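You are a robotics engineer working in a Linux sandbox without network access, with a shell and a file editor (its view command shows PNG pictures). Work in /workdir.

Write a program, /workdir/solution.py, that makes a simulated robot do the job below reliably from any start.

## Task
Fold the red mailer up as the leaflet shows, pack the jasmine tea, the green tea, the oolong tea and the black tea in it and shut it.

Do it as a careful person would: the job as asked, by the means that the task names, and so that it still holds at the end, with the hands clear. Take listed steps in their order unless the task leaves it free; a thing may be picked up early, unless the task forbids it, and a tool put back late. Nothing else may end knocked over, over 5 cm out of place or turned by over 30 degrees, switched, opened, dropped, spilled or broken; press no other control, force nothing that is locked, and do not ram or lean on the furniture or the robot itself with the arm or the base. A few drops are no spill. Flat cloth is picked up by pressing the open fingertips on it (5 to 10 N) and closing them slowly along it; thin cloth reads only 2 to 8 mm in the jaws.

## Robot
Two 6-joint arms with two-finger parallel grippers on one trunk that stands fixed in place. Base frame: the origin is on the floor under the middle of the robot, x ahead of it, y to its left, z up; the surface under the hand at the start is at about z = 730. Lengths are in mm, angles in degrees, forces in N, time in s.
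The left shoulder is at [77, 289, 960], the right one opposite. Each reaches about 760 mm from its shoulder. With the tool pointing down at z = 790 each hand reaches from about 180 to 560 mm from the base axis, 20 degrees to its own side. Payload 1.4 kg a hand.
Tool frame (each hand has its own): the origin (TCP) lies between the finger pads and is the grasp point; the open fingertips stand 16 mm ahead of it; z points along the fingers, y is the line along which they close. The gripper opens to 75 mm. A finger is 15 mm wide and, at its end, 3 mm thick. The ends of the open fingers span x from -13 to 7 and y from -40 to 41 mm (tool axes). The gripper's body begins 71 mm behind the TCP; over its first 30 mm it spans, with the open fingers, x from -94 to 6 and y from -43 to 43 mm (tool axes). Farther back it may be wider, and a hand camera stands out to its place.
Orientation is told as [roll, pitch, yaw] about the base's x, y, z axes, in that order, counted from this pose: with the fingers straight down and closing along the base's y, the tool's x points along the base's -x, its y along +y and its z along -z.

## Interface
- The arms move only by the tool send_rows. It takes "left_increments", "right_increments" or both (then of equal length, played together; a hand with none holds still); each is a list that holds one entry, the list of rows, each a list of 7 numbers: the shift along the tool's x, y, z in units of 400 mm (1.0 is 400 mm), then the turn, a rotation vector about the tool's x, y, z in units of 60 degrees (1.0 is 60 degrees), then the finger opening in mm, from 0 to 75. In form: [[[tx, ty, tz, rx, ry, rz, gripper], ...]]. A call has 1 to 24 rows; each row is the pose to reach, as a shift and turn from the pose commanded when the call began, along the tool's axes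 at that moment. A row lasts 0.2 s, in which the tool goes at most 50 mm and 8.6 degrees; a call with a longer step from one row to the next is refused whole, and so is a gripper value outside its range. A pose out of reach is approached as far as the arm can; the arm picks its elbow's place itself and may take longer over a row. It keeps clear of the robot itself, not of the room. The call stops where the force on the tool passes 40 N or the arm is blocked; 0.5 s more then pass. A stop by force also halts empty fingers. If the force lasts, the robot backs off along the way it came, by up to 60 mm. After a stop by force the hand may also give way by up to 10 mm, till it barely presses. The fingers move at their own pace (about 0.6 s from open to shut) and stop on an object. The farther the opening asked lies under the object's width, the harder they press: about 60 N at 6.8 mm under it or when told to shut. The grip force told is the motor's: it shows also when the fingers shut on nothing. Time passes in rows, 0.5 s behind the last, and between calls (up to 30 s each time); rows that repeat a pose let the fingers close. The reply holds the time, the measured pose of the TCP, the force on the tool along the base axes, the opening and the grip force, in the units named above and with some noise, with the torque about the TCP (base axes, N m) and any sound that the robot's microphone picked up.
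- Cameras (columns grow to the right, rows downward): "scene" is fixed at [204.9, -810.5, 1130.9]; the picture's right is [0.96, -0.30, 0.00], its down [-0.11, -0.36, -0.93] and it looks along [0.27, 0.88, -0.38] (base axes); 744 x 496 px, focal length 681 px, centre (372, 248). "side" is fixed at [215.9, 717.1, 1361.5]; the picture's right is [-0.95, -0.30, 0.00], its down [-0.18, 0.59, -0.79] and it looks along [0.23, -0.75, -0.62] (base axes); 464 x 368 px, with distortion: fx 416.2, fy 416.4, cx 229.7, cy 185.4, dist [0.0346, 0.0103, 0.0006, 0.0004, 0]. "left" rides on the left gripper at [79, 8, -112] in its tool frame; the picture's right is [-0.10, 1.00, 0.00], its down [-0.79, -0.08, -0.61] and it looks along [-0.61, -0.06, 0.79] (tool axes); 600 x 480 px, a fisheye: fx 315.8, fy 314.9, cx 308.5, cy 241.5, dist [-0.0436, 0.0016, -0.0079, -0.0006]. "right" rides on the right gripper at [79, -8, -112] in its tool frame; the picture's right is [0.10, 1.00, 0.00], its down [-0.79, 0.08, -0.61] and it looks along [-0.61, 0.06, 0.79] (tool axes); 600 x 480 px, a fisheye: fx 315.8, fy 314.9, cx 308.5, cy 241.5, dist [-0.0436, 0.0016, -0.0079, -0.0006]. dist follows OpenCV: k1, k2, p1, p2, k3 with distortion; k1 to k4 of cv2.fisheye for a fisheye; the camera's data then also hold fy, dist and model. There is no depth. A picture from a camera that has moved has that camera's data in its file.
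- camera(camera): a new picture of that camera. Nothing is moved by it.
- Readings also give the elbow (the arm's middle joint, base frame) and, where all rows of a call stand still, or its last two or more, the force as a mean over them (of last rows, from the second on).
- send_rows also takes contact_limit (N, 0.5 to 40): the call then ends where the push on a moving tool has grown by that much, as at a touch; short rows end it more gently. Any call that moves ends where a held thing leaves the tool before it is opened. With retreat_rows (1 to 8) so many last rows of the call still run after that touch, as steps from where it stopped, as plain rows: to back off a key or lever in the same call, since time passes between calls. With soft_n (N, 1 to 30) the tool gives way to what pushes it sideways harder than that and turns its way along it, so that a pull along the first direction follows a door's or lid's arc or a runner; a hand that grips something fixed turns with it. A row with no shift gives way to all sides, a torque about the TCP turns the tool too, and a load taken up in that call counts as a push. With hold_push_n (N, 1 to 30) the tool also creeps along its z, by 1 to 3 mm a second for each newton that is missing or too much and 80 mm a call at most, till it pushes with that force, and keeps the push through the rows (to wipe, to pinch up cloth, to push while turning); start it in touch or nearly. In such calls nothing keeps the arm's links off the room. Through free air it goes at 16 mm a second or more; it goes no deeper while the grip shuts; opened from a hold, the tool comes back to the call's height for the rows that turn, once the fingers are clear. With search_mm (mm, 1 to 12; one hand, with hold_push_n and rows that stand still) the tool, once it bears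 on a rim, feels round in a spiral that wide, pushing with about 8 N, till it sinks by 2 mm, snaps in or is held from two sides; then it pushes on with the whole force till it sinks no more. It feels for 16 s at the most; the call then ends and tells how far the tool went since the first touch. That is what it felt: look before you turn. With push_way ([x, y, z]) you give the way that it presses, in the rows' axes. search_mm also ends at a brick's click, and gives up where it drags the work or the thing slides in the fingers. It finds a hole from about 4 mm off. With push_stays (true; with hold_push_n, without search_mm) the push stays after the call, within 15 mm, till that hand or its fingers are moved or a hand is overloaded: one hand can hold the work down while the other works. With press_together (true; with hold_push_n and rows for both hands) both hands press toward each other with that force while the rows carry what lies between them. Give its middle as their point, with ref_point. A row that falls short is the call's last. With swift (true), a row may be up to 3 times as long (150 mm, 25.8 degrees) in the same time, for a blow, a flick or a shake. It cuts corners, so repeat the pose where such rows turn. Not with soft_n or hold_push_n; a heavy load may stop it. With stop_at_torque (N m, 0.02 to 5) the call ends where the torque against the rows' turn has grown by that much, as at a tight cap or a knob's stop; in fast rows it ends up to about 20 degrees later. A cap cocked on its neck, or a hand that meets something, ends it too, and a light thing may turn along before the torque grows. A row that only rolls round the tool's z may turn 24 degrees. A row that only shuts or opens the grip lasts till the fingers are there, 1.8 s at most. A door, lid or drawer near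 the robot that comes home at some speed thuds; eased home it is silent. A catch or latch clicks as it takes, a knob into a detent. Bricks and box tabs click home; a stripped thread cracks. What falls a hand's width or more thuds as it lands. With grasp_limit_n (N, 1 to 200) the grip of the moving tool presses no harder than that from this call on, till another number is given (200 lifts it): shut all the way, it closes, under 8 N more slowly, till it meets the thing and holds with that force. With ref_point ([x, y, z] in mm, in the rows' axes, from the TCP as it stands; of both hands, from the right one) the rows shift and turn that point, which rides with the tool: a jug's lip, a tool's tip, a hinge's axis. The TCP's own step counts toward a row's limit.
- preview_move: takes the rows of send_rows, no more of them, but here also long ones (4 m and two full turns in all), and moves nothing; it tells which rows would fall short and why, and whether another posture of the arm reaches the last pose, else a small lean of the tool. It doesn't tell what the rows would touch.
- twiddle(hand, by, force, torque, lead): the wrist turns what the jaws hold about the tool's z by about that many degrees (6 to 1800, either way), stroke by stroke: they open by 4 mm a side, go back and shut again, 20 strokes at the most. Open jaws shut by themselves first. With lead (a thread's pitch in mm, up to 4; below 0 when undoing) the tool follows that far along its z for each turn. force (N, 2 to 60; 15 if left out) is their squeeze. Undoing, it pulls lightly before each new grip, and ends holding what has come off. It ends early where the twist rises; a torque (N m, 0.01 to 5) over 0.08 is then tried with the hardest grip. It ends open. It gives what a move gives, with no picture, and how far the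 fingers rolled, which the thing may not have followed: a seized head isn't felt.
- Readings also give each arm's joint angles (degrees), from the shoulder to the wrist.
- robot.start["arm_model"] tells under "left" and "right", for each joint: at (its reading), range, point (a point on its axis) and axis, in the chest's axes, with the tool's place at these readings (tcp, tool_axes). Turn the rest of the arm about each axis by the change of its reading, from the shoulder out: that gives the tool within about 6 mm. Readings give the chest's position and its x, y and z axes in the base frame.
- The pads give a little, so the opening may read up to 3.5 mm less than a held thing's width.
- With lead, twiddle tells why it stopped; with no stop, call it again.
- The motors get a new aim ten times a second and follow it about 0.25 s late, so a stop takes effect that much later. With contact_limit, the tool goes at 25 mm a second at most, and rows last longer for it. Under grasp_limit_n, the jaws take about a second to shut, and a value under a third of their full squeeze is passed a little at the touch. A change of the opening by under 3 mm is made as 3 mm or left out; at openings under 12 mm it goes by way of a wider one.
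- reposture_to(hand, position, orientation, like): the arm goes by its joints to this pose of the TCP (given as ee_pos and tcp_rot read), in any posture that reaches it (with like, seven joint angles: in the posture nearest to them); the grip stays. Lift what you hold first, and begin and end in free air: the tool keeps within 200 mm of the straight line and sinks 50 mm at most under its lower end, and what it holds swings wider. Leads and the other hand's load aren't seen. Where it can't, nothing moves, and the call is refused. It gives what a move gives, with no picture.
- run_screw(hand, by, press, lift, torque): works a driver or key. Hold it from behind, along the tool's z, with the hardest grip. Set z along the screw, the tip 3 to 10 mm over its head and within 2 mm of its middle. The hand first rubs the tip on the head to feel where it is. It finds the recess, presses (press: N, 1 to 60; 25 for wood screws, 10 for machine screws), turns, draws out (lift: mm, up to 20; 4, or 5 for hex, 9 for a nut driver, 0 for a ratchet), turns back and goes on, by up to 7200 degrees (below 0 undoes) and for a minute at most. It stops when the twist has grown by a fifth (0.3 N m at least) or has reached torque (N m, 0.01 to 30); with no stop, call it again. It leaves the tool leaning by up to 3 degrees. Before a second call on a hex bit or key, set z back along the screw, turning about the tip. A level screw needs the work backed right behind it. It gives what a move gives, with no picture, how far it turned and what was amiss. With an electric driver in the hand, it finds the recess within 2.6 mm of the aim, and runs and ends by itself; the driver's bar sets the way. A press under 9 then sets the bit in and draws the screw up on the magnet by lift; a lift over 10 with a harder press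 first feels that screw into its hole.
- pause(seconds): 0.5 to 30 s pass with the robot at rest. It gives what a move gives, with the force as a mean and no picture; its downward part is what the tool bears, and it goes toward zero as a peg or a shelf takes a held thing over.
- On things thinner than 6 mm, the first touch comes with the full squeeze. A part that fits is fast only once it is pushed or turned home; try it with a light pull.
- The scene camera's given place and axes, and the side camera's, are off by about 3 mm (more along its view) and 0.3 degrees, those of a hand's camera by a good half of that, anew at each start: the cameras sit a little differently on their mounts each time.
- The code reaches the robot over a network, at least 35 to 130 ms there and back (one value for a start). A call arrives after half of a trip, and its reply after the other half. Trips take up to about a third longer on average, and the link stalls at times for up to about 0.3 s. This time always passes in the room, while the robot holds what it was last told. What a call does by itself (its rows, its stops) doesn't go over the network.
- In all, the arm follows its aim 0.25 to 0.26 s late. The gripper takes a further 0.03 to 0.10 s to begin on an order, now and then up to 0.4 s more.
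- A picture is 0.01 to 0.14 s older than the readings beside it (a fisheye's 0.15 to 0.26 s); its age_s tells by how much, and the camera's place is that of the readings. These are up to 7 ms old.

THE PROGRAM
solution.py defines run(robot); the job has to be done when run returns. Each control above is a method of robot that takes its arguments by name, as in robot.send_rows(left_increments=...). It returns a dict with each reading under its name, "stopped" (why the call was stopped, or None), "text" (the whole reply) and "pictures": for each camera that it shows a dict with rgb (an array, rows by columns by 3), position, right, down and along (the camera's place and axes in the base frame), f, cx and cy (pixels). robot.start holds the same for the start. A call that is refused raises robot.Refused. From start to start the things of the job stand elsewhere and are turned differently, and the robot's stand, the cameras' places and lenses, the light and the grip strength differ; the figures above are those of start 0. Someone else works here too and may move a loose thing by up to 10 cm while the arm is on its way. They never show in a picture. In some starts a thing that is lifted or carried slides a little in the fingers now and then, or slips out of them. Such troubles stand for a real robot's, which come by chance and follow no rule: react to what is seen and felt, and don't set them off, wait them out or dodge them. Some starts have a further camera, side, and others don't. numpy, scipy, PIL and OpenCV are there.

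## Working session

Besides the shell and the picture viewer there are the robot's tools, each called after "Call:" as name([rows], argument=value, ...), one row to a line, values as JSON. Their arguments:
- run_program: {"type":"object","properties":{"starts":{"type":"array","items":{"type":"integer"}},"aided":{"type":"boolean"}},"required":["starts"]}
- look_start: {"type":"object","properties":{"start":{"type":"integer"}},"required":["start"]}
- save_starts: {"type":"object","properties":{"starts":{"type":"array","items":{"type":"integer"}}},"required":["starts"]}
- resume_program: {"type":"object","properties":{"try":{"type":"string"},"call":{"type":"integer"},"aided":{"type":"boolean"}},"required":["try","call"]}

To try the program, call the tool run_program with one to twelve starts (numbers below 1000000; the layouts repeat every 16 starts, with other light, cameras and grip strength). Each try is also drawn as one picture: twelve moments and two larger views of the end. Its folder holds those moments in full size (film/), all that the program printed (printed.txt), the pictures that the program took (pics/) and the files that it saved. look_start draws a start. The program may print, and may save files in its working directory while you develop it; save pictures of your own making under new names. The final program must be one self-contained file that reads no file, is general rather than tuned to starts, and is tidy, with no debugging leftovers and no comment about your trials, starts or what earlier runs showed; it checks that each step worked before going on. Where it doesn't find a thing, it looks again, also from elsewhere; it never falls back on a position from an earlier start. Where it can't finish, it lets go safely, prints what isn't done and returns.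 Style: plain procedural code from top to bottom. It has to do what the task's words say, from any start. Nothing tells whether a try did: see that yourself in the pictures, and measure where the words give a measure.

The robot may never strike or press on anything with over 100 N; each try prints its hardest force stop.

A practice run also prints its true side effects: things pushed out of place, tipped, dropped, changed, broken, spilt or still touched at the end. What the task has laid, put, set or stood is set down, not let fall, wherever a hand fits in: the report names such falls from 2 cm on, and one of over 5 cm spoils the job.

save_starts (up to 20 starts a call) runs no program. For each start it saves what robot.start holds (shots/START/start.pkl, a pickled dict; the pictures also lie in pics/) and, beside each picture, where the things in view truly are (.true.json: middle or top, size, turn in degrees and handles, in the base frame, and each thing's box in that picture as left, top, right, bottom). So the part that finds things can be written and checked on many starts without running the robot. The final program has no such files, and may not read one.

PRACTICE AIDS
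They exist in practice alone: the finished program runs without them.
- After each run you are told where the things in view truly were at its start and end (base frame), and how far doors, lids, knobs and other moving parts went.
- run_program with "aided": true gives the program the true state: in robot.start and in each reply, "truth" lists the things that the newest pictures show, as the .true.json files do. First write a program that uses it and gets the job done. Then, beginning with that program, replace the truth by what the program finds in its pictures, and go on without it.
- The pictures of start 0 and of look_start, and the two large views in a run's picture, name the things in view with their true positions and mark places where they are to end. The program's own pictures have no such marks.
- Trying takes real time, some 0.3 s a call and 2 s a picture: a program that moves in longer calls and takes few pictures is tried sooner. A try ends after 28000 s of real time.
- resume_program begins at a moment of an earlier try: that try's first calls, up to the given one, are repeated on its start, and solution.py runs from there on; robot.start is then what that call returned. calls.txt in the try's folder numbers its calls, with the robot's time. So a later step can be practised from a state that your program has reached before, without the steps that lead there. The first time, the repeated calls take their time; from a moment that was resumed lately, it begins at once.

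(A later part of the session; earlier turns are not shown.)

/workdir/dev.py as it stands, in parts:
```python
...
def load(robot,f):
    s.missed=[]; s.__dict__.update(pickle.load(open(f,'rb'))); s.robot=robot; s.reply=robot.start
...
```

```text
truly, at the start (base frame, mm): red mailer middle [349.0, -144.0, 731.0], turned -117.0 degrees; jasmine tea middle [367.0, 148.0, 740.0], turned 84.0 degrees; red mailer inside top [353.0, -146.0, 732.0], turned -117.0 degrees; green tea middle [434.0, -366.0, 740.0], turned -111.0 degrees; oolong tea middle [268.0, 123.0, 740.0], turned -10.0 degrees; black tea middle [623.0, -372.0, 740.0], turned 25.0 degrees; red mailer right wall top middle [280.0, -282.0, 731.0], turned to 0.0 degrees (shut 90.0, open 0.0); red mailer right outer wall middle [295.0, -253.0, 731.0], turned to -0.0 degrees (shut 90.0, open 0.0); red mailer right inner wall middle [266.0, -310.0, 731.0], turned to 0.0 degrees (shut 90.0, open 0.0); red mailer right back ear middle [373.0, -284.0, 731.0], turned to 0.0 degrees (shut 90.0, open 0.0); red mailer right front ear middle [223.0, -209.0, 731.0], turned to -0.0 degrees (shut 90.0, open 0.0); red mailer left front ear middle [325.0, -5.0, 731.0], turned to -0.0 degrees (shut 90.0, open 0.0); red mailer back wall middle [426.0, -183.0, 731.0], turned to -0.0 degrees (shut 90.0, open 0.0); red mailer front wall middle [273.0, -106.0, 731.0], turned to 0.0 degrees (shut 90.0, open 0.0); red mailer right lid wing middle [455.0, -314.0, 731.0], turned to 0.0 degrees (shut 90.0, open 0.0); red mailer left outer wall middle [403.0, -36.0, 731.0], turned to -0.0 degrees (shut 90.0, open 0.0)
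truly, at the end (base frame, mm): red mailer left wall top middle [407.0, 96.0, 790.0], turned to 84.4 degrees (shut 90.0, open 0.0); red mailer right wall top middle [383.0, -81.0, 790.0], turned to 87.0 degrees (shut 90.0, open 0.0); red mailer left outer wall middle [408.0, 99.0, 761.0], turned to 89.6 degrees (shut 90.0, open 0.0); red mailer left lid wing middle [406.0, 88.0, 766.0], turned to 93.3 degrees (shut 90.0, open 0.0); red mailer left inner wall middle [407.0, 93.0, 762.0], turned to 94.8 degrees (shut 90.0, open 0.0); red mailer right outer wall middle [382.0, -84.0, 761.0], turned to 89.5 degrees (shut 90.0, open 0.0); red mailer right lid wing middle [383.0, -74.0, 766.0], turned to 90.1 degrees (shut 90.0, open 0.0); red mailer right inner wall middle [383.0, -78.0, 761.0], turned to 92.3 degrees (shut 90.0, open 0.0); red mailer lid middle [395.0, 7.0, 788.0], turned to 91.0 degrees (shut 90.0, open 0.0); red mailer front wall middle [339.0, 15.0, 760.0], turned to 89.1 degrees (shut 90.0, open 0.0); red mailer tuck flap middle [341.0, 15.0, 759.0], turned to 88.7 degrees (shut 90.0, open 0.0); red mailer back wall middle [450.0, 0.0, 761.0], turned to 91.3 degrees (shut 90.0, open 0.0)
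truly, parts that move: red mailer right wall top turns from 90 (shut) to 0 (open) degrees: 0 at the start, -2.3 to 90.8 on the way, 87 at the end; red mailer right outer wall turns from 90 (shut) to 0 (open) degrees: -0 at the start, -3.3 to 90.5 on the way, 89.5 at the end; red mailer right inner wall turns from 90 (shut) to 0 (open) degrees: 0 at the start, 0 to 131.4 on the way, 92.3 at the end; red mailer right back ear turns from 90 (shut) to 0 (open) degrees: 0 at the start, -1.3 to 170 on the way, 89.5 at the end; red mailer right front ear turns from 90 (shut) to 0 (open) degrees: -0 at the start, -61.6 to 166.7 on the way, 89.5 at the end; red mailer left front ear turns from 90 (shut) to 0 (open) degrees: -0 at the start, -61.6 to 163.1 on the way, 89.5 at the end; red mailer back wall turns from 90 (shut) to 0 (open) degrees: -0 at the start, -0.6 to 91.3 on the way, 91.3 at the end; red mailer front wall turns from 90 (shut) to 0 (open) degrees: 0 at the start, 0 to 163.3 on the way, 89.1 at the end
The mailer is folded, packed and shut.

start 80: the program ran to its end; ended at 1223 s after 783 calls; force stops 0; side effects: none; picture: runs/137_start80/film.png
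truly, at the start (base frame, mm): red mailer middle [413.0, -2.0, 731.0], turned -88.0 degrees; jasmine tea middle [325.0, 313.0, 740.0], turned -120.0 degrees; red mailer inside top [417.0, -2.0, 732.0], turned -88.0 degrees; green tea middle [300.0, -216.0, 740.0], turned 145.0 degrees; oolong tea middle [523.0, 220.0, 740.0], turned 164.0 degrees; black tea middle [454.0, -304.0, 740.0], turned 18.0 degrees; red mailer right front ear middle [333.0, -119.0, 731.0], turned to -0.0 degrees (shut 90.0, open 0.0); red mailer right outer wall middle [418.0, -123.0, 731.0], turned to -0.0 degrees (shut 90.0, open 0.0); red mailer front wall middle [328.0, -5.0, 731.0], turned to 0.0 degrees (shut 90.0, open 0.0); red mailer right wall top middle [419.0, -155.0, 731.0], turned to 0.0 degrees (shut 90.0, open 0.0); red mailer right inner wall middle [420.0, -187.0, 731.0], turned to 0.0 degrees (shut 90.0, open 0.0); red mailer right back ear middle [501.0, -113.0, 731.0], turned to 0.0 degrees (shut 90.0, open 0.0); red mailer back wall middle [499.0, 1.0, 731.0], turned to -0.0 degrees (shut 90.0, open 0.0); red mailer left front ear middle [325.0, 109.0, 731.0], turned to -0.0 degrees (shut 90.0, open 0.0); red mailer left outer wall middle [408.0, 119.0, 731.0], turned to -0.0 degrees (shut 90.0, open 0.0); red mailer right lid wing middle [588.0, -99.0, 731.0], turned to 0.0 degrees (shut 90.0, open 0.0)
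truly, at the end (base frame, mm): red mailer left wall top middle [398.0, 100.0, 790.0], turned to 87.5 degrees (shut 90.0, open 0.0); red mailer right wall top middle [376.0, -77.0, 790.0], turned to 86.6 degrees (shut 90.0, open 0.0); red mailer left outer wall middle [398.0, 103.0, 761.0], turned to 89.5 degrees (shut 90.0, open 0.0); red mailer left lid wing middle [396.0, 92.0, 766.0], turned to 93.9 degrees (shut 90.0, open 0.0); red mailer left inner wall middle [397.0, 97.0, 761.0], turned to 91.8 degrees (shut 90.0, open 0.0); red mailer right outer wall middle [376.0, -80.0, 761.0], turned to 89.5 degrees (shut 90.0, open 0.0); red mailer right lid wing middle [377.0, -70.0, 766.0], turned to 90.0 degrees (shut 90.0, open 0.0); red mailer right inner wall middle [376.0, -74.0, 761.0], turned to 92.7 degrees (shut 90.0, open 0.0); red mailer lid middle [387.0, 12.0, 788.0], turned to 91.0 degrees (shut 90.0, open 0.0); red mailer front wall middle [331.0, 18.0, 760.0], turned to 89.1 degrees (shut 90.0, open 0.0); red mailer tuck flap middle [333.0, 18.0, 759.0], turned to 88.7 degrees (shut 90.0, open 0.0); red mailer back wall middle [442.0, 5.0, 761.0], turned to 91.3 degrees (shut 90.0, open 0.0)
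truly, parts that move: red mailer right front ear turns from 90 (shut) to 0 (open) degrees: -0 at the start, -69.8 to 168.9 on the way, 89.5 at the end; red mailer right outer wall turns from 90 (shut) to 0 (open) degrees: -0 at the start, -3.6 to 90.4 on the way, 89.5 at the end; red mailer front wall turns from 90 (shut) to 0 (open) degrees: 0 at the start, 0 to 165.4 on the way, 89.1 at the end; red mailer right wall top turns from 90 (shut) to 0 (open) degrees: 0 at the start, -2 to 90.9 on the way, 86.6 at the end; red mailer right inner wall turns from 90 (shut) to 0 (open) degrees: 0 at the start, 0 to 131.4 on the way, 92.7 at the end; red mailer right back ear turns from 90 (shut) to 0 (open) degrees: 0 at the start, -1.3 to 172 on the way, 89.5 at the end; red mailer back wall turns from 90 (shut) to 0 (open) degrees: -0 at the start, -1.1 to 91.3 on the way, 91.3 at the end; red mailer left front ear turns from 90 (shut) to 0 (open) degrees: -0 at the start, -69.8 to 166.6 on the way, 89.5 at the end
The mailer is folded, packed and shut.

start 81: the program ran to its end; ended at 1220 s after 825 calls; force stops 2, the hardest at 40 N; side effects: none; picture: runs/137_start81/film.png
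truly, at the start (base frame, mm): red mailer middle [333.0, -17.0, 731.0], turned -107.0 degrees; jasmine tea middle [250.0, 349.0, 740.0], turned -163.0 degrees; red mailer inside top [337.0, -19.0, 732.0], turned -107.0 degrees; green tea middle [354.0, -274.0, 740.0], turned 140.0 degrees; oolong tea middle [361.0, 295.0, 740.0], turned -147.0 degrees; black tea middle [464.0, -277.0, 740.0], turned -173.0 degrees; red mailer left front ear middle [286.0, 116.0, 731.0], turned to -0.0 degrees (shut 90.0, open 0.0); red mailer left wall top middle [378.0, 130.0, 731.0], turned to 0.0 degrees (shut 90.0, open 0.0); red mailer left inner wall middle [387.0, 160.0, 731.0], turned to 0.0 degrees (shut 90.0, open 0.0); red mailer left outer wall middle [369.0, 99.0, 731.0], turned to -0.0 degrees (shut 90.0, open 0.0); red mailer right wall top middle [289.0, -164.0, 731.0], turned to 0.0 degrees (shut 90.0, open 0.0); red mailer right outer wall middle [298.0, -134.0, 731.0], turned to -0.0 degrees (shut 90.0, open 0.0); red mailer right inner wall middle [280.0, -195.0, 731.0], turned to 0.0 degrees (shut 90.0, open 0.0); red mailer right back ear middle [381.0, -151.0, 731.0], turned to 0.0 degrees (shut 90.0, open 0.0); red mailer right front ear middle [220.0, -102.0, 731.0], turned to -0.0 degrees (shut 90.0, open 0.0); red mailer front wall middle [252.0, 7.0, 731.0], turned to 0.0 degrees (shut 90.0, open 0.0)
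truly, at the end (base frame, mm): red mailer right wall top middle [385.0, -81.0, 790.0], turned to 78.1 degrees (shut 90.0, open 0.0); red mailer left wall top middle [409.0, 96.0, 790.0], turned to 86.4 degrees (shut 90.0, open 0.0); red mailer right outer wall middle [384.0, -84.0, 761.0], turned to 89.6 degrees (shut 90.0, open 0.0); red mailer left outer wall middle [409.0, 99.0, 761.0], turned to 89.5 degrees (shut 90.0, open 0.0); red mailer left lid wing middle [407.0, 88.0, 766.0], turned to 93.2 degrees (shut 90.0, open 0.0); red mailer right lid wing middle [385.0, -74.0, 766.0], turned to 91.0 degrees (shut 90.0, open 0.0); red mailer right inner wall middle [385.0, -78.0, 762.0], turned to 101.1 degrees (shut 90.0, open 0.0); red mailer left inner wall middle [408.0, 93.0, 761.0], turned to 92.9 degrees (shut 90.0, open 0.0); red mailer lid middle [397.0, 7.0, 788.0], turned to 91.0 degrees (shut 90.0, open 0.0); red mailer front wall middle [341.0, 15.0, 760.0], turned to 89.1 degrees (shut 90.0, open 0.0); red mailer tuck flap middle [343.0, 15.0, 759.0], turned to 88.7 degrees (shut 90.0, open 0.0); red mailer back wall middle [452.0, 0.0, 761.0], turned to 91.3 degrees (shut 90.0, open 0.0)
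truly, parts that move: red mailer left front ear turns from 90 (shut) to 0 (open) degrees: -0 at the start, -56 to 166.8 on the way, 89.5 at the end; red mailer left wall top turns from 90 (shut) to 0 (open) degrees: 0 at the start, -1.3 to 90.6 on the way, 86.4 at the end; red mailer left inner wall turns from 90 (shut) to 0 (open) degrees: 0 at the start, 0 to 138.7 on the way, 92.9 at the end; red mailer left outer wall turns from 90 (shut) to 0 (open) degrees: -0 at the start, -2.2 to 90.5 on the way, 89.5 at the end; red mailer right wall top turns from 90 (shut) to 0 (open) degrees: 0 at the start, -2.1 to 85.1 on the way, 78.1 at the end; red mailer right outer wall turns from 90 (shut) to 0 (open) degrees: -0 at the start, -1.6 to 90.5 on the way, 89.6 at the end; red mailer right inner wall turns from 90 (shut) to 0 (open) degrees: 0 at the start, 0 to 135.5 on the way, 101.1 at the end; red mailer right back ear turns from 90 (shut) to 0 (open) degrees: 0 at the start, -1.3 to 171.1 on the way, 89.5 at the end
Trying again because no free way for the right hand.
Trying again because the hands would meet.
The mailer is folded, packed and shut.

start 82: the program ran to its end; ended at 1131 s after 755 calls; force stops 1, the hardest at 53 N; side effects: none; picture: runs/137_start82/film.png
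truly, at the start (base frame, mm): red mailer middle [425.0, -145.0, 731.0], turned -68.0 degrees; jasmine tea middle [581.0, 240.0, 740.0], turned -18.0 degrees; red mailer inside top [429.0, -144.0, 732.0], turned -68.0 degrees; green tea middle [445.0, -438.0, 740.0], turned 117.0 degrees; oolong tea middle [480.0, 175.0, 740.0], turned -55.0 degrees; black tea middle [657.0, -346.0, 740.0], turned 92.0 degrees; red mailer front wall middle [346.0, -178.0, 731.0], turned to 0.0 degrees (shut 90.0, open 0.0); red mailer right front ear middle [391.0, -283.0, 731.0], turned to -0.0 degrees (shut 90.0, open 0.0); red mailer right outer wall middle [471.0, -258.0, 731.0], turned to -0.0 degrees (shut 90.0, open 0.0); red mailer left front ear middle [304.0, -72.0, 731.0], turned to -0.0 degrees (shut 90.0, open 0.0); red mailer right wall top middle [484.0, -287.0, 731.0], turned to 0.0 degrees (shut 90.0, open 0.0); red mailer right inner wall middle [496.0, -317.0, 731.0], turned to 0.0 degrees (shut 90.0, open 0.0); red mailer left outer wall middle [379.0, -33.0, 731.0], turned to -0.0 degrees (shut 90.0, open 0.0); red mailer back wall middle [504.0, -113.0, 731.0], turned to -0.0 degrees (shut 90.0, open 0.0); red mailer right back ear middle [546.0, -219.0, 731.0], turned to 0.0 degrees (shut 90.0, open 0.0); red mailer left wall top middle [367.0, -3.0, 731.0], turned to 0.0 degrees (shut 90.0, open 0.0)
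truly, at the end (base frame, mm): red mailer left wall top middle [400.0, 99.0, 790.0], turned to 87.8 degrees (shut 90.0, open 0.0); red mailer right wall top middle [374.0, -79.0, 790.0], turned to 85.9 degrees (shut 90.0, open 0.0); red mailer left lid wing middle [399.0, 91.0, 766.0], turned to 92.5 degrees (shut 90.0, open 0.0); red mailer left outer wall middle [401.0, 101.0, 761.0], turned to 89.5 degrees (shut 90.0, open 0.0); red mailer left inner wall middle [400.0, 95.0, 761.0], turned to 91.5 degrees (shut 90.0, open 0.0); red mailer right outer wall middle [374.0, -81.0, 761.0], turned to 89.5 degrees (shut 90.0, open 0.0); red mailer right lid wing middle [375.0, -71.0, 766.0], turned to 89.9 degrees (shut 90.0, open 0.0); red mailer right inner wall middle [375.0, -75.0, 761.0], turned to 93.4 degrees (shut 90.0, open 0.0); red mailer lid middle [387.0, 10.0, 788.0], turned to 90.6 degrees (shut 90.0, open 0.0); red mailer front wall middle [331.0, 18.0, 760.0], turned to 89.1 degrees (shut 90.0, open 0.0); red mailer tuck flap middle [334.0, 18.0, 760.0], turned to 89.0 degrees (shut 90.0, open 0.0)
truly, parts that move: red mailer front wall turns from 90 (shut) to 0 (open) degrees: 0 at the start, 0 to 161.5 on the way, 89.1 at the end; red mailer right front ear turns from 90 (shut) to 0 (open) degrees: -0 at the start, -55.9 to 167.2 on the way, 89.5 at the end; red mailer right outer wall turns from 90 (shut) to 0 (open) degrees: -0 at the start, -5.2 to 90.5 on the way, 89.5 at the end; red mailer left front ear turns from 90 (shut) to 0 (open) degrees: -0 at the start, -55.9 to 172 on the way, 89.5 at the end; red mailer right wall top turns from 90 (shut) to 0 (open) degrees: 0 at the start, -1.9 to 90.7 on the way, 85.9 at the end; red mailer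 right inner wall turns from 90 (shut) to 0 (open) degrees: 0 at the start, 0 to 138.7 on the way, 93.4 at the end; red mailer left outer wall turns from 90 (shut) to 0 (open) degrees: -0 at the start, -2 to 90.5 on the way, 89.5 at the end; red mailer back wall turns from 90 (shut) to 0 (open) degrees: -0 at the start, -0.3 to 91.3 on the way, 91.3 at the end
The mailer is folded, packed and shut.

start 83: the program ran to its end; ended at 1101 s after 712 calls; force stops 1, the hardest at 42 N; side effects: none; picture: runs/137_start83/film.png
truly, at the start (base frame, mm): red mailer middle [396.0, 21.0, 731.0], turned -90.0 degrees; jasmine tea middle [573.0, 353.0, 740.0], turned -98.0 degrees; red mailer inside top [400.0, 21.0, 732.0], turned -90.0 degrees; green tea middle [296.0, -237.0, 740.0], turned -1.0 degrees; oolong tea middle [545.0, 238.0, 740.0], turned -115.0 degrees; black tea middle [443.0, -276.0, 740.0], turned -45.0 degrees; red mailer right inner wall middle [397.0, -164.0, 731.0], turned to 0.0 degrees (shut 90.0, open 0.0); red mailer right wall top middle [397.0, -133.0, 731.0], turned to 0.0 degrees (shut 90.0, open 0.0); red mailer right outer wall middle [397.0, -101.0, 731.0], turned to -0.0 degrees (shut 90.0, open 0.0); red mailer right front ear middle [313.0, -93.0, 731.0], turned to -0.0 degrees (shut 90.0, open 0.0); red mailer right back ear middle [481.0, -93.0, 731.0], turned to 0.0 degrees (shut 90.0, open 0.0); red mailer left front ear middle [312.0, 135.0, 731.0], turned to -0.0 degrees (shut 90.0, open 0.0); red mailer front wall middle [311.0, 21.0, 731.0], turned to 0.0 degrees (shut 90.0, open 0.0); red mailer left outer wall middle [396.0, 142.0, 731.0], turned to -0.0 degrees (shut 90.0, open 0.0); red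 mailer left wall top middle [396.0, 174.0, 731.0], turned to 0.0 degrees (shut 90.0, open 0.0); red mailer left inner wall middle [396.0, 206.0, 731.0], turned to 0.0 degrees (shut 90.0, open 0.0)
truly, at the end (base frame, mm): red mailer left wall top middle [403.0, 98.0, 790.0], turned to 87.9 degrees (shut 90.0, open 0.0); red mailer right wall top middle [376.0, -79.0, 790.0], turned to 79.7 degrees (shut 90.0, open 0.0); red mailer left outer wall middle [404.0, 100.0, 761.0], turned to 89.5 degrees (shut 90.0, open 0.0); red mailer left lid wing middle [402.0, 89.0, 766.0], turned to 93.7 degrees (shut 90.0, open 0.0); red mailer left inner wall middle [403.0, 94.0, 761.0], turned to 91.4 degrees (shut 90.0, open 0.0); red mailer right outer wall middle [375.0, -82.0, 761.0], turned to 89.6 degrees (shut 90.0, open 0.0); red mailer right lid wing middle [377.0, -71.0, 766.0], turned to 91.8 degrees (shut 90.0, open 0.0); red mailer right inner wall middle [376.0, -76.0, 762.0], turned to 99.5 degrees (shut 90.0, open 0.0); red mailer lid middle [390.0, 9.0, 788.0], turned to 91.0 degrees (shut 90.0, open 0.0); red mailer front wall middle [334.0, 18.0, 760.0], turned to 89.1 degrees (shut 90.0, open 0.0); red mailer tuck flap middle [336.0, 18.0, 759.0], turned to 88.7 degrees (shut 90.0, open 0.0)
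truly, parts that move: red mailer right inner wall turns from 90 (shut) to 0 (open) degrees: 0 at the start, 0 to 138.9 on the way, 99.5 at the end; red mailer right wall top turns from 90 (shut) to 0 (open) degrees: 0 at the start, -2.2 to 87.5 on the way, 79.7 at the end; red mailer right outer wall turns from 90 (shut) to 0 (open) degrees: -0 at the start, -4.5 to 90.5 on the way, 89.6 at the end; red mailer right front ear turns from 90 (shut) to 0 (open) degrees: -0 at the start, -53.4 to 167.8 on the way, 89.5 at the end; red mailer right back ear turns from 90 (shut) to 0 (open) degrees: 0 at the start, -1.5 to 162.5 on the way, 89.5 at the end; red mailer left front ear turns from 90 (shut) to 0 (open) degrees: -0 at the start, -53.4 to 164.9 on the way, 89.5 at the end; red mailer front wall turns from 90 (shut) to 0 (open) degrees: 0 at the start, 0 to 160.6 on the way, 89.1 at the end; red mailer left outer wall turns from 90 (shut) to 0 (open) degrees: -0 at the start, -2 to 90.5 on the way, 89.5 at the end
The mailer is folded, packed and shut.

start 84: the program ran to its end; ended at 1327 s after 856 calls; force stops 0; side effects: none; picture: runs/137_start84/film.png
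truly, at the start (base frame, mm): red mailer middle [296.0, -53.0, 731.0], turned -99.0 degrees; jasmine tea middle [511.0, 282.0, 740.0], turned -83.0 degrees; red mailer inside top [300.0, -54.0, 732.0], turned -99.0 degrees; green tea middle [366.0, -350.0, 740.0], turned 116.0 degrees; oolong tea middle [469.0, 139.0, 740.0], turned -40.0 degrees; black tea middle [499.0, -331.0, 740.0], turned 33.0 degrees; red mailer right back ear middle [362.0, -179.0, 731.0], turned to 0.0 degrees (shut 90.0, open 0.0); red mailer right outer wall middle [277.0, -173.0, 731.0], turned to -0.0 degrees (shut 90.0, open 0.0); red mailer right wall top middle [273.0, -205.0, 731.0], turned to 0.0 degrees (shut 90.0, open 0.0); red mailer right lid wing middle [449.0, -182.0, 731.0], turned to 0.0 degrees (shut 90.0, open 0.0); red mailer right inner wall middle [268.0, -236.0, 731.0], turned to 0.0 degrees (shut 90.0, open 0.0); red mailer back wall middle [381.0, -66.0, 731.0], turned to -0.0 degrees (shut 90.0, open 0.0); red mailer lid middle [464.0, -79.0, 731.0], turned to -0.0 degrees (shut 90.0, open 0.0); red mailer right front ear middle [196.0, -153.0, 731.0], turned to -0.0 degrees (shut 90.0, open 0.0); red mailer front wall middle [212.0, -40.0, 731.0], turned to 0.0 degrees (shut 90.0, open 0.0); red mailer tuck flap middle [544.0, -92.0, 731.0], turned to -0.0 degrees (shut 90.0, open 0.0)
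truly, at the end (base frame, mm): red mailer left wall top middle [383.0, 97.0, 790.0], turned to 87.7 degrees (shut 90.0, open 0.0); red mailer right wall top middle [362.0, -81.0, 790.0], turned to 86.2 degrees (shut 90.0, open 0.0); red mailer left outer wall middle [383.0, 100.0, 761.0], turned to 89.5 degrees (shut 90.0, open 0.0); red mailer left lid wing middle [382.0, 88.0, 766.0], turned to 95.0 degrees (shut 90.0, open 0.0); red mailer left inner wall middle [383.0, 94.0, 761.0], turned to 91.6 degrees (shut 90.0, open 0.0); red mailer right outer wall middle [362.0, -84.0, 761.0], turned to 89.5 degrees (shut 90.0, open 0.0); red mailer right lid wing middle [363.0, -74.0, 766.0], turned to 89.7 degrees (shut 90.0, open 0.0); red mailer right inner wall middle [363.0, -78.0, 761.0], turned to 93.1 degrees (shut 90.0, open 0.0); red mailer lid middle [373.0, 8.0, 788.0], turned to 91.0 degrees (shut 90.0, open 0.0); red mailer front wall middle [316.0, 15.0, 760.0], turned to 89.2 degrees (shut 90.0, open 0.0); red mailer tuck flap middle [320.0, 14.0, 759.0], turned to 90.5 degrees (shut 90.0, open 0.0); red mailer back wall middle [428.0, 2.0, 761.0], turned to 91.3 degrees (shut 90.0, open 0.0)
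truly, parts that move: red mailer right back ear turns from 90 (shut) to 0 (open) degrees: 0 at the start, -1.3 to 168.8 on the way, 89.5 at the end; red mailer right outer wall turns from 90 (shut) to 0 (open) degrees: -0 at the start, -5.9 to 90.5 on the way, 89.5 at the end; red mailer right wall top turns from 90 (shut) to 0 (open) degrees: 0 at the start, -2.1 to 90.7 on the way, 86.2 at the end; red mailer right lid wing turns from 90 (shut) to 0 (open) degrees: 0 at the start, -2.2 to 165.9 on the way, 89.7 at the end; red mailer right inner wall turns from 90 (shut) to 0 (open) degrees: 0 at the start, 0 to 139 on the way, 93.1 at the end; red mailer back wall turns from 90 (shut) to 0 (open) degrees: -0 at the start, -0.5 to 91.3 on the way, 91.3 at the end; red mailer lid turns from 90 (shut) to 0 (open) degrees: -0 at the start, -5.4 to 91.1 on the way, 91 at the end; red mailer right front ear turns from 90 (shut) to 0 (open) degrees: -0 at the start, -62.4 to 169.4 on the way, 89.5 at the end
Trying again because the crease of the left inner stands at only 1 degrees.
Trying again because the crease of the left inner stands at only 15 degrees.
Trying again because the left hand has missed the left inner.
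Trying again because the crease of the lid stands at only 69 degrees.
The mailer is folded, packed and shut.

start 85: the program ran to its end; ended at 1094 s after 708 calls; force stops 2, the hardest at 46 N; side effects: none; picture: runs/137_start85/film.png
truly, at the start (base frame, mm): red mailer middle [415.0, 71.0, 731.0], turned -120.0 degrees; jasmine tea middle [356.0, 379.0, 740.0], turned 64.0 degrees; red mailer inside top [418.0, 69.0, 732.0], turned -120.0 degrees; green tea middle [425.0, -173.0, 740.0], turned 81.0 degrees; oolong tea middle [625.0, 275.0, 740.0], turned 138.0 degrees; black tea middle [582.0, -200.0, 740.0], turned -122.0 degrees; red mailer right front ear middle [285.0, 14.0, 731.0], turned to -0.0 degrees (shut 90.0, open 0.0); red mailer right inner wall middle [323.0, -89.0, 731.0], turned to 0.0 degrees (shut 90.0, open 0.0); red mailer right wall top middle [338.0, -62.0, 731.0], turned to 0.0 degrees (shut 90.0, open 0.0); red mailer right outer wall middle [354.0, -34.0, 731.0], turned to -0.0 degrees (shut 90.0, open 0.0); red mailer left front ear middle [399.0, 212.0, 731.0], turned to -0.0 degrees (shut 90.0, open 0.0); red mailer right back ear middle [431.0, -69.0, 731.0], turned to 0.0 degrees (shut 90.0, open 0.0); red mailer front wall middle [341.0, 114.0, 731.0], turned to 0.0 degrees (shut 90.0, open 0.0); red mailer left outer wall middle [476.0, 177.0, 731.0], turned to -0.0 degrees (shut 90.0, open 0.0); red mailer left wall top middle [492.0, 204.0, 731.0], turned to 0.0 degrees (shut 90.0, open 0.0); red mailer back wall middle [489.0, 29.0, 731.0], turned to -0.0 degrees (shut 90.0, open 0.0)
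truly, at the end (base frame, mm): red mailer left wall top middle [391.0, 93.0, 790.0], turned to 87.4 degrees (shut 90.0, open 0.0); red mailer right wall top middle [367.0, -84.0, 790.0], turned to 86.1 degrees (shut 90.0, open 0.0); red mailer left outer wall middle [392.0, 96.0, 761.0], turned to 89.5 degrees (shut 90.0, open 0.0); red mailer left lid wing middle [390.0, 85.0, 766.0], turned to 94.0 degrees (shut 90.0, open 0.0); red mailer left inner wall middle [391.0, 90.0, 761.0], turned to 91.9 degrees (shut 90.0, open 0.0); red mailer right outer wall middle [367.0, -87.0, 761.0], turned to 89.5 degrees (shut 90.0, open 0.0); red mailer right lid wing middle [368.0, -77.0, 766.0], turned to 89.0 degrees (shut 90.0, open 0.0); red mailer right inner wall middle [368.0, -81.0, 761.0], turned to 93.2 degrees (shut 90.0, open 0.0); red mailer lid middle [379.0, 5.0, 788.0], turned to 91.0 degrees (shut 90.0, open 0.0); red mailer front wall middle [323.0, 12.0, 760.0], turned to 89.1 degrees (shut 90.0, open 0.0); red mailer tuck flap middle [326.0, 12.0, 759.0], turned to 88.7 degrees (shut 90.0, open 0.0)
truly, parts that move: red mailer right front ear turns from 90 (shut) to 0 (open) degrees: -0 at the start, -58.8 to 166.3 on the way, 89.5 at the end; red mailer right inner wall turns from 90 (shut) to 0 (open) degrees: 0 at the start, 0 to 132.4 on the way, 93.2 at the end; red mailer right wall top turns from 90 (shut) to 0 (open) degrees: 0 at the start, -2.1 to 90.5 on the way, 86.1 at the end; red mailer right outer wall turns from 90 (shut) to 0 (open) degrees: -0 at the start, -4.5 to 90.5 on the way, 89.5 at the end; red mailer left front ear turns from 90 (shut) to 0 (open) degrees: -0 at the start, -58.8 to 169.7 on the way, 89.5 at the end; red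 mailer right back ear turns from 90 (shut) to 0 (open) degrees: 0 at the start, -1.4 to 167.6 on the way, 89.5 at the end; red mailer front wall turns from 90 (shut) to 0 (open) degrees: 0 at the start, 0 to 162.3 on the way, 89.1 at the end; red mailer left outer wall turns from 90 (shut) to 0 (open) degrees: -0 at the start, -1.8 to 90.5 on the way, 89.5 at the end
The mailer is folded, packed and shut.

start 86: the program ran to its end; ended at 1085 s after 740 calls; force stops 0; side effects: none; picture: runs/137_start86/film.png
truly, at the start (base frame, mm): red mailer middle [377.0, -31.0, 731.0], turned -88.0 degrees; jasmine tea middle [469.0, 258.0, 740.0], turned -90.0 degrees; red mailer inside top [381.0, -31.0, 732.0], turned -88.0 degrees; green tea middle [577.0, -320.0, 740.0], turned -141.0 degrees; oolong tea middle [625.0, 261.0, 740.0], turned 128.0 degrees; black tea middle [279.0, -320.0, 740.0], turned -158.0 degrees; red mailer right wall top middle [382.0, -185.0, 731.0], turned to 0.0 degrees (shut 90.0, open 0.0); red mailer right outer wall middle [381.0, -153.0, 731.0], turned to -0.0 degrees (shut 90.0, open 0.0); red mailer right inner wall middle [383.0, -216.0, 731.0], turned to 0.0 degrees (shut 90.0, open 0.0); red mailer right front ear middle [296.0, -148.0, 731.0], turned to -0.0 degrees (shut 90.0, open 0.0); red mailer right back ear middle [464.0, -142.0, 731.0], turned to 0.0 degrees (shut 90.0, open 0.0); red mailer front wall middle [291.0, -34.0, 731.0], turned to 0.0 degrees (shut 90.0, open 0.0); red mailer back wall middle [462.0, -28.0, 731.0], turned to -0.0 degrees (shut 90.0, open 0.0); red mailer right lid wing middle [551.0, -129.0, 731.0], turned to 0.0 degrees (shut 90.0, open 0.0); red mailer lid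 middle [546.0, -26.0, 731.0], turned to -0.0 degrees (shut 90.0, open 0.0); red mailer left front ear middle [289.0, 80.0, 731.0], turned to -0.0 degrees (shut 90.0, open 0.0)
truly, at the end (base frame, mm): red mailer right wall top middle [372.0, -84.0, 790.0], turned to 86.3 degrees (shut 90.0, open 0.0); red mailer left wall top middle [396.0, 93.0, 790.0], turned to 88.1 degrees (shut 90.0, open 0.0); red mailer right outer wall middle [372.0, -87.0, 761.0], turned to 89.5 degrees (shut 90.0, open 0.0); red mailer right lid wing middle [373.0, -77.0, 766.0], turned to 89.7 degrees (shut 90.0, open 0.0); red mailer left outer wall middle [397.0, 96.0, 761.0], turned to 89.5 degrees (shut 90.0, open 0.0); red mailer left lid wing middle [395.0, 85.0, 766.0], turned to 93.8 degrees (shut 90.0, open 0.0); red mailer right inner wall middle [373.0, -81.0, 761.0], turned to 93.0 degrees (shut 90.0, open 0.0); red mailer left inner wall middle [396.0, 90.0, 761.0], turned to 91.2 degrees (shut 90.0, open 0.0); red mailer lid middle [384.0, 5.0, 788.0], turned to 90.6 degrees (shut 90.0, open 0.0); red mailer front wall middle [328.0, 12.0, 760.0], turned to 89.2 degrees (shut 90.0, open 0.0); red mailer tuck flap middle [331.0, 12.0, 760.0], turned to 90.1 degrees (shut 90.0, open 0.0); red mailer back wall middle [439.0, -3.0, 761.0], turned to 91.3 degrees (shut 90.0, open 0.0)
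truly, parts that move: red mailer right wall top turns from 90 (shut) to 0 (open) degrees: 0 at the start, -2.1 to 90.4 on the way, 86.3 at the end; red mailer right outer wall turns from 90 (shut) to 0 (open) degrees: -0 at the start, -2.9 to 90.4 on the way, 89.5 at the end; red mailer right inner wall turns from 90 (shut) to 0 (open) degrees: 0 at the start, 0 to 130 on the way, 93 at the end; red mailer right front ear turns from 90 (shut) to 0 (open) degrees: -0 at the start, -58.6 to 166.7 on the way, 89.5 at the end; red mailer right back ear turns from 90 (shut) to 0 (open) degrees: 0 at the start, -1.8 to 171.5 on the way, 89.5 at the end; red mailer front wall turns from 90 (shut) to 0 (open) degrees: 0 at the start, 0 to 162.4 on the way, 89.2 at the end; red mailer back wall turns from 90 (shut) to 0 (open) degrees: -0 at the start, -0.5 to 91.3 on the way, 91.3 at the end; red mailer right lid wing turns from 90 (shut) to 0 (open) degrees: 0 at the start, -1.5 to 168 on the way, 89.7 at the end
Trying again because the left hand has missed the jasmine tea.
The mailer is folded, packed and shut.

start 87: the program ran to its end; ended at 1099 s after 717 calls; force stops 1, the hardest at 40 N; side effects: none; picture: runs/137_start87/film.png
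truly, at the start (base frame, mm): red mailer middle [512.0, 68.0, 731.0], turned 35.0 degrees; jasmine tea middle [379.0, 385.0, 740.0], turned -9.0 degrees; red mailer inside top [510.0, 71.0, 732.0], turned 35.0 degrees; green tea middle [518.0, -226.0, 740.0], turned -66.0 degrees; oolong tea middle [485.0, 439.0, 740.0], turned 48.0 degrees; black tea middle [648.0, -211.0, 740.0], turned 121.0 degrees; red mailer tuck flap middle [368.0, 272.0, 731.0], turned to -0.0 degrees (shut 90.0, open 0.0); red mailer lid middle [414.0, 207.0, 731.0], turned to -0.0 degrees (shut 90.0, open 0.0); red mailer left lid wing middle [329.0, 148.0, 731.0], turned to 0.0 degrees (shut 90.0, open 0.0); red mailer right lid wing middle [499.0, 267.0, 731.0], turned to 0.0 degrees (shut 90.0, open 0.0); red mailer back wall middle [463.0, 138.0, 731.0], turned to -0.0 degrees (shut 90.0, open 0.0); red mailer left back ear middle [371.0, 71.0, 731.0], turned to 0.0 degrees (shut 90.0, open 0.0); red mailer right back ear middle [557.0, 202.0, 731.0], turned to 0.0 degrees (shut 90.0, open 0.0); red mailer left outer wall middle [413.0, -2.0, 731.0], turned to -0.0 degrees (shut 90.0, open 0.0); red mailer left wall top middle [387.0, -21.0, 731.0], turned to -0.0 degrees (shut 90.0, open 0.0); red mailer right outer wall middle [612.0, 138.0, 731.0], turned to -0.0 degrees (shut 90.0, open 0.0)
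truly, at the end (base frame, mm): red mailer left wall top middle [405.0, 95.0, 790.0], turned to 87.8 degrees (shut 90.0, open 0.0); red mailer right wall top middle [376.0, -82.0, 790.0], turned to 86.1 degrees (shut 90.0, open 0.0); red mailer left outer wall middle [405.0, 97.0, 761.0], turned to 89.5 degrees (shut 90.0, open 0.0); red mailer left lid wing middle [403.0, 86.0, 766.0], turned to 93.7 degrees (shut 90.0, open 0.0); red mailer left inner wall middle [404.0, 91.0, 761.0], turned to 91.5 degrees (shut 90.0, open 0.0); red mailer right outer wall middle [375.0, -85.0, 761.0], turned to 89.5 degrees (shut 90.0, open 0.0); red mailer right lid wing middle [377.0, -75.0, 766.0], turned to 89.7 degrees (shut 90.0, open 0.0); red mailer right inner wall middle [376.0, -79.0, 761.0], turned to 93.1 degrees (shut 90.0, open 0.0); red mailer lid middle [390.0, 6.0, 788.0], turned to 91.0 degrees (shut 90.0, open 0.0); red mailer front wall middle [334.0, 15.0, 760.0], turned to 89.1 degrees (shut 90.0, open 0.0); red mailer tuck flap middle [337.0, 15.0, 759.0], turned to 88.7 degrees (shut 90.0, open 0.0)
truly, parts that move: red mailer tuck flap turns from 90 (shut) to 0 (open) degrees: -0 at the start, -0 to 158.4 on the way, 88.7 at the end; red mailer lid turns from 90 (shut) to 0 (open) degrees: -0 at the start, -5.4 to 91 on the way, 91 at the end; red mailer left lid wing turns from 90 (shut) to 0 (open) degrees: 0 at the start, -16.7 to 172 on the way, 93.7 at the end; red mailer right lid wing turns from 90 (shut) to 0 (open) degrees: 0 at the start, -0.4 to 166.4 on the way, 89.7 at the end; red mailer back wall turns from 90 (shut) to 0 (open) degrees: -0 at the start, -0.4 to 91.3 on the way, 91.3 at the end; red mailer left back ear turns from 90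 (shut) to 0 (open) degrees: 0 at the start, -1.4 to 156.8 on the way, 89.8 at the end; red mailer right back ear turns from 90 (shut) to 0 (open) degrees: 0 at the start, -1.4 to 172 on the way, 89.5 at the end; red mailer left outer wall turns from 90 (shut) to 0 (open) degrees: -0 at the start, -1.9 to 90.5 on the way, 89.5 at the end
The mailer is folded, packed and shut.
```

```bash
cd /workdir; cmp solution.py runs/137_start87/solution.py && echo "same as tried"; python - <<'E'
import glob,json,cv2,numpy as np,os
tiles=[];ends=[]
for k in range(76,88):
    d=f'runs/137_start{k}'
    over=[]
    for f in sorted(glob.glob(d+'/pics/*_left.png')+glob.glob(d+'/pics/*_right.png')):
        n=int(os.path.basename(f).split('_')[0]); over.append((n,f))
    over.sort()
    # hand pictures taken alone (no fixed camera just before) are looks at a tea; the last one follows the last tea
    fixed={int(os.path.basename(f).split('_')[0]) for f in glob.glob(d+'/pics/*_s*.png')}
    def high(f):
        j=json.load(open(f[:-4]+'.json')); return j['position']
    alone=[(n,f) for n,f in over if not {n-1,n-2}&fixed and high(f)[2]>985]
    sel=alone[-1]
    im=cv2.imread(sel[1])[20:380,110:510].copy(); cv2.putText(im,f'{k} #{sel[0]}',(4,18),0,.6,(0,255,255),2); tiles.append(im)
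    e=cv2.imread(sorted(glob.glob(d+'/pics/*_scene.png'))[-1]); e=cv2.resize(e,(500,333)); cv2.putText(e,str(k),(4,18),0,.6,(0,255,255),2); ends.append(e)
cv2.imwrite('tmp/packed.png',np.vstack([np.hstack(tiles[i:i+4]) for i in (0,4,8)]))
cv2.imwrite('tmp/ends.png',np.vstack([np.hstack(ends[i:i+4]) for i in (0,4,8)]))
E
```

```text
same as tried
```

View /workdir/tmp/packed.png

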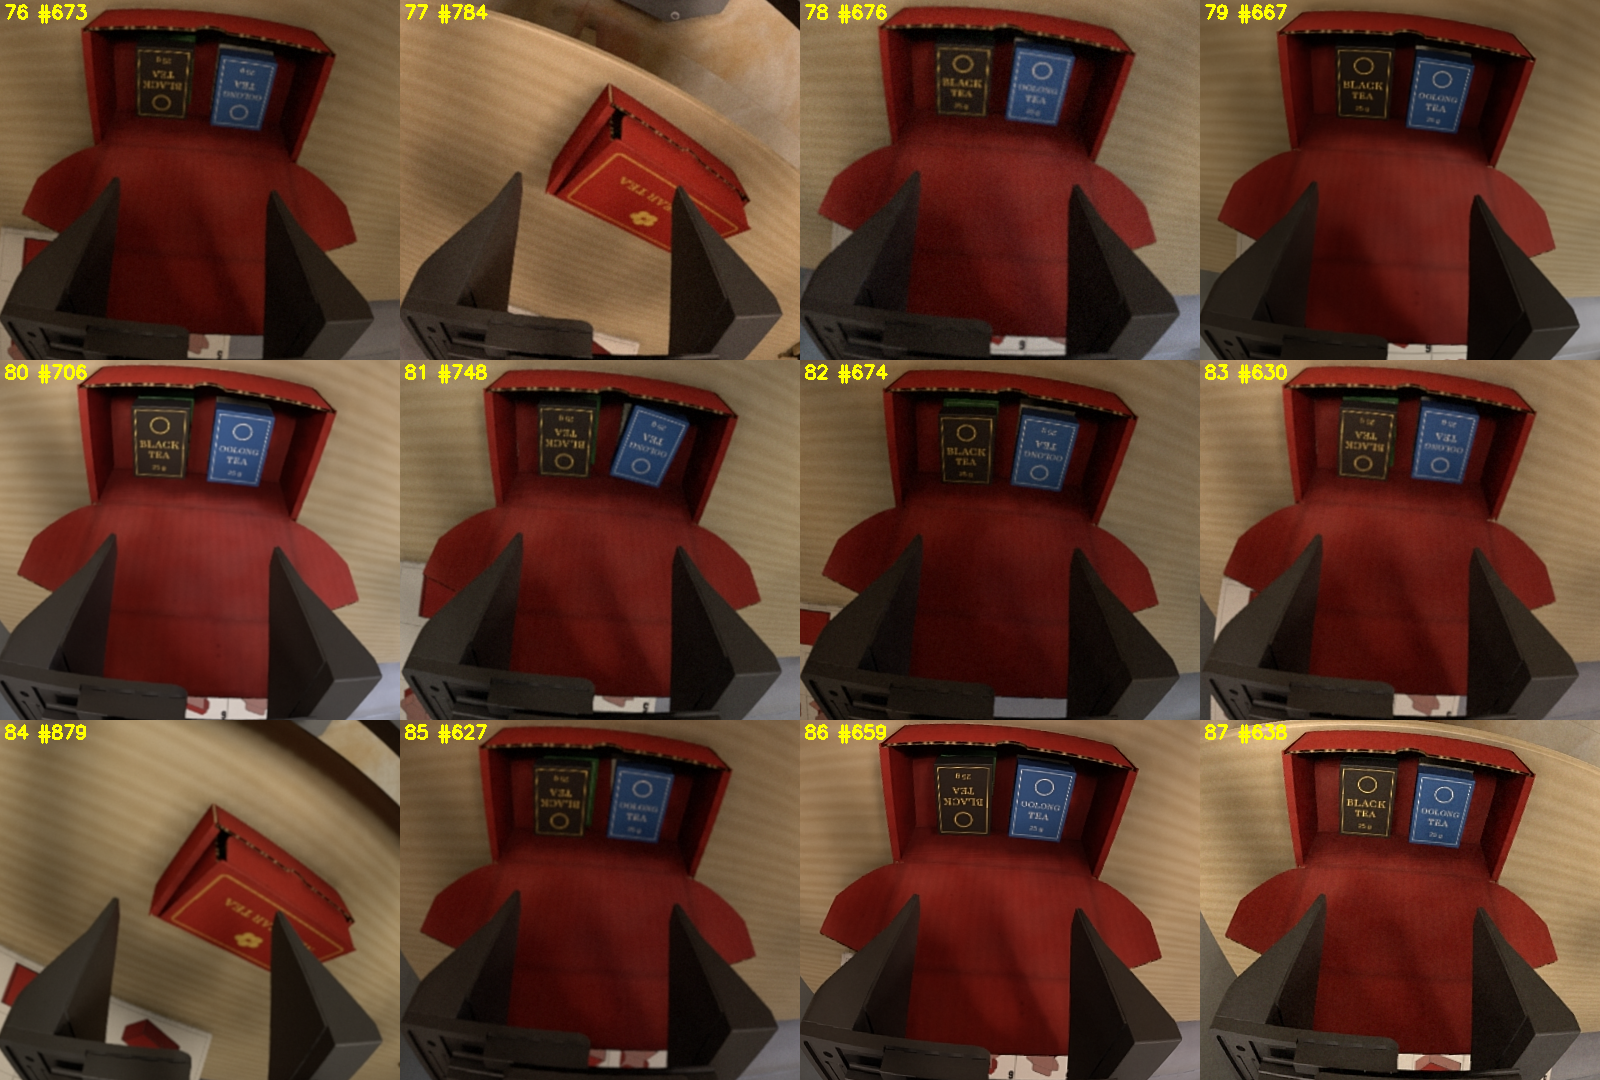

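View /workdir/tmp/ends.png

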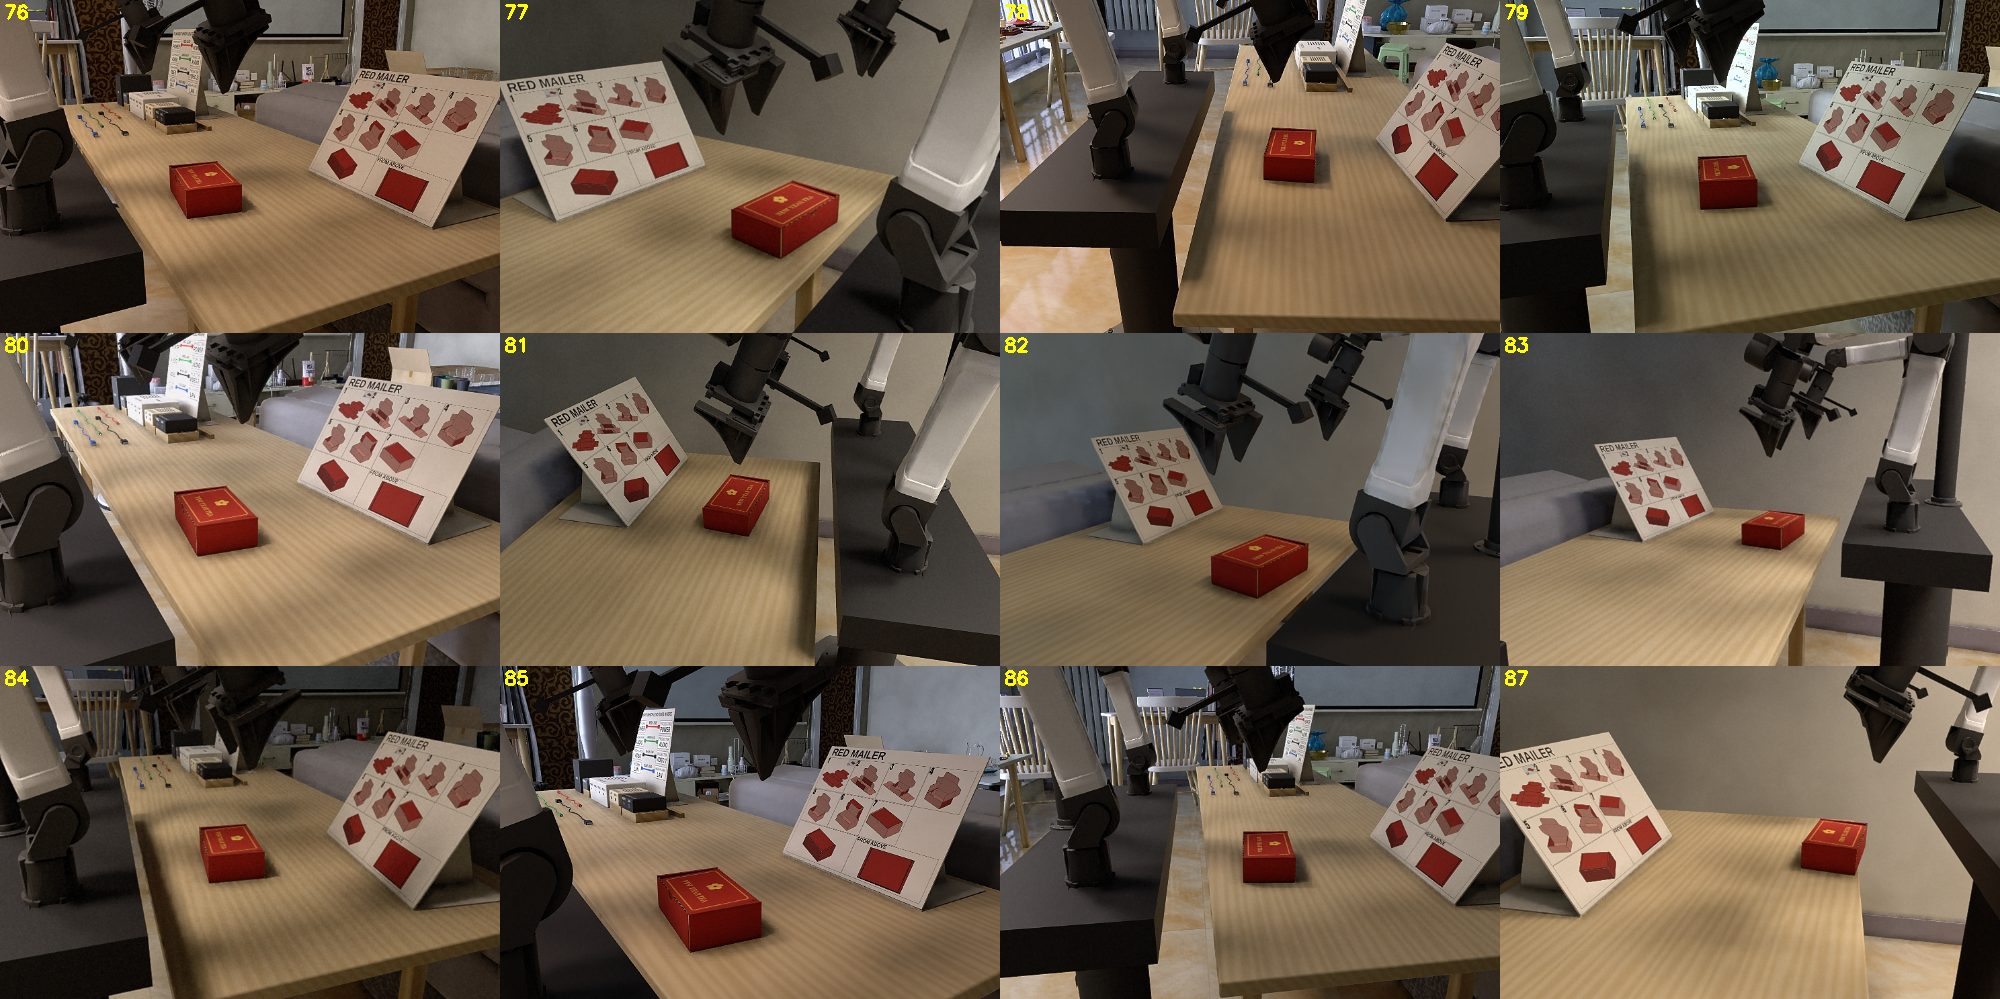

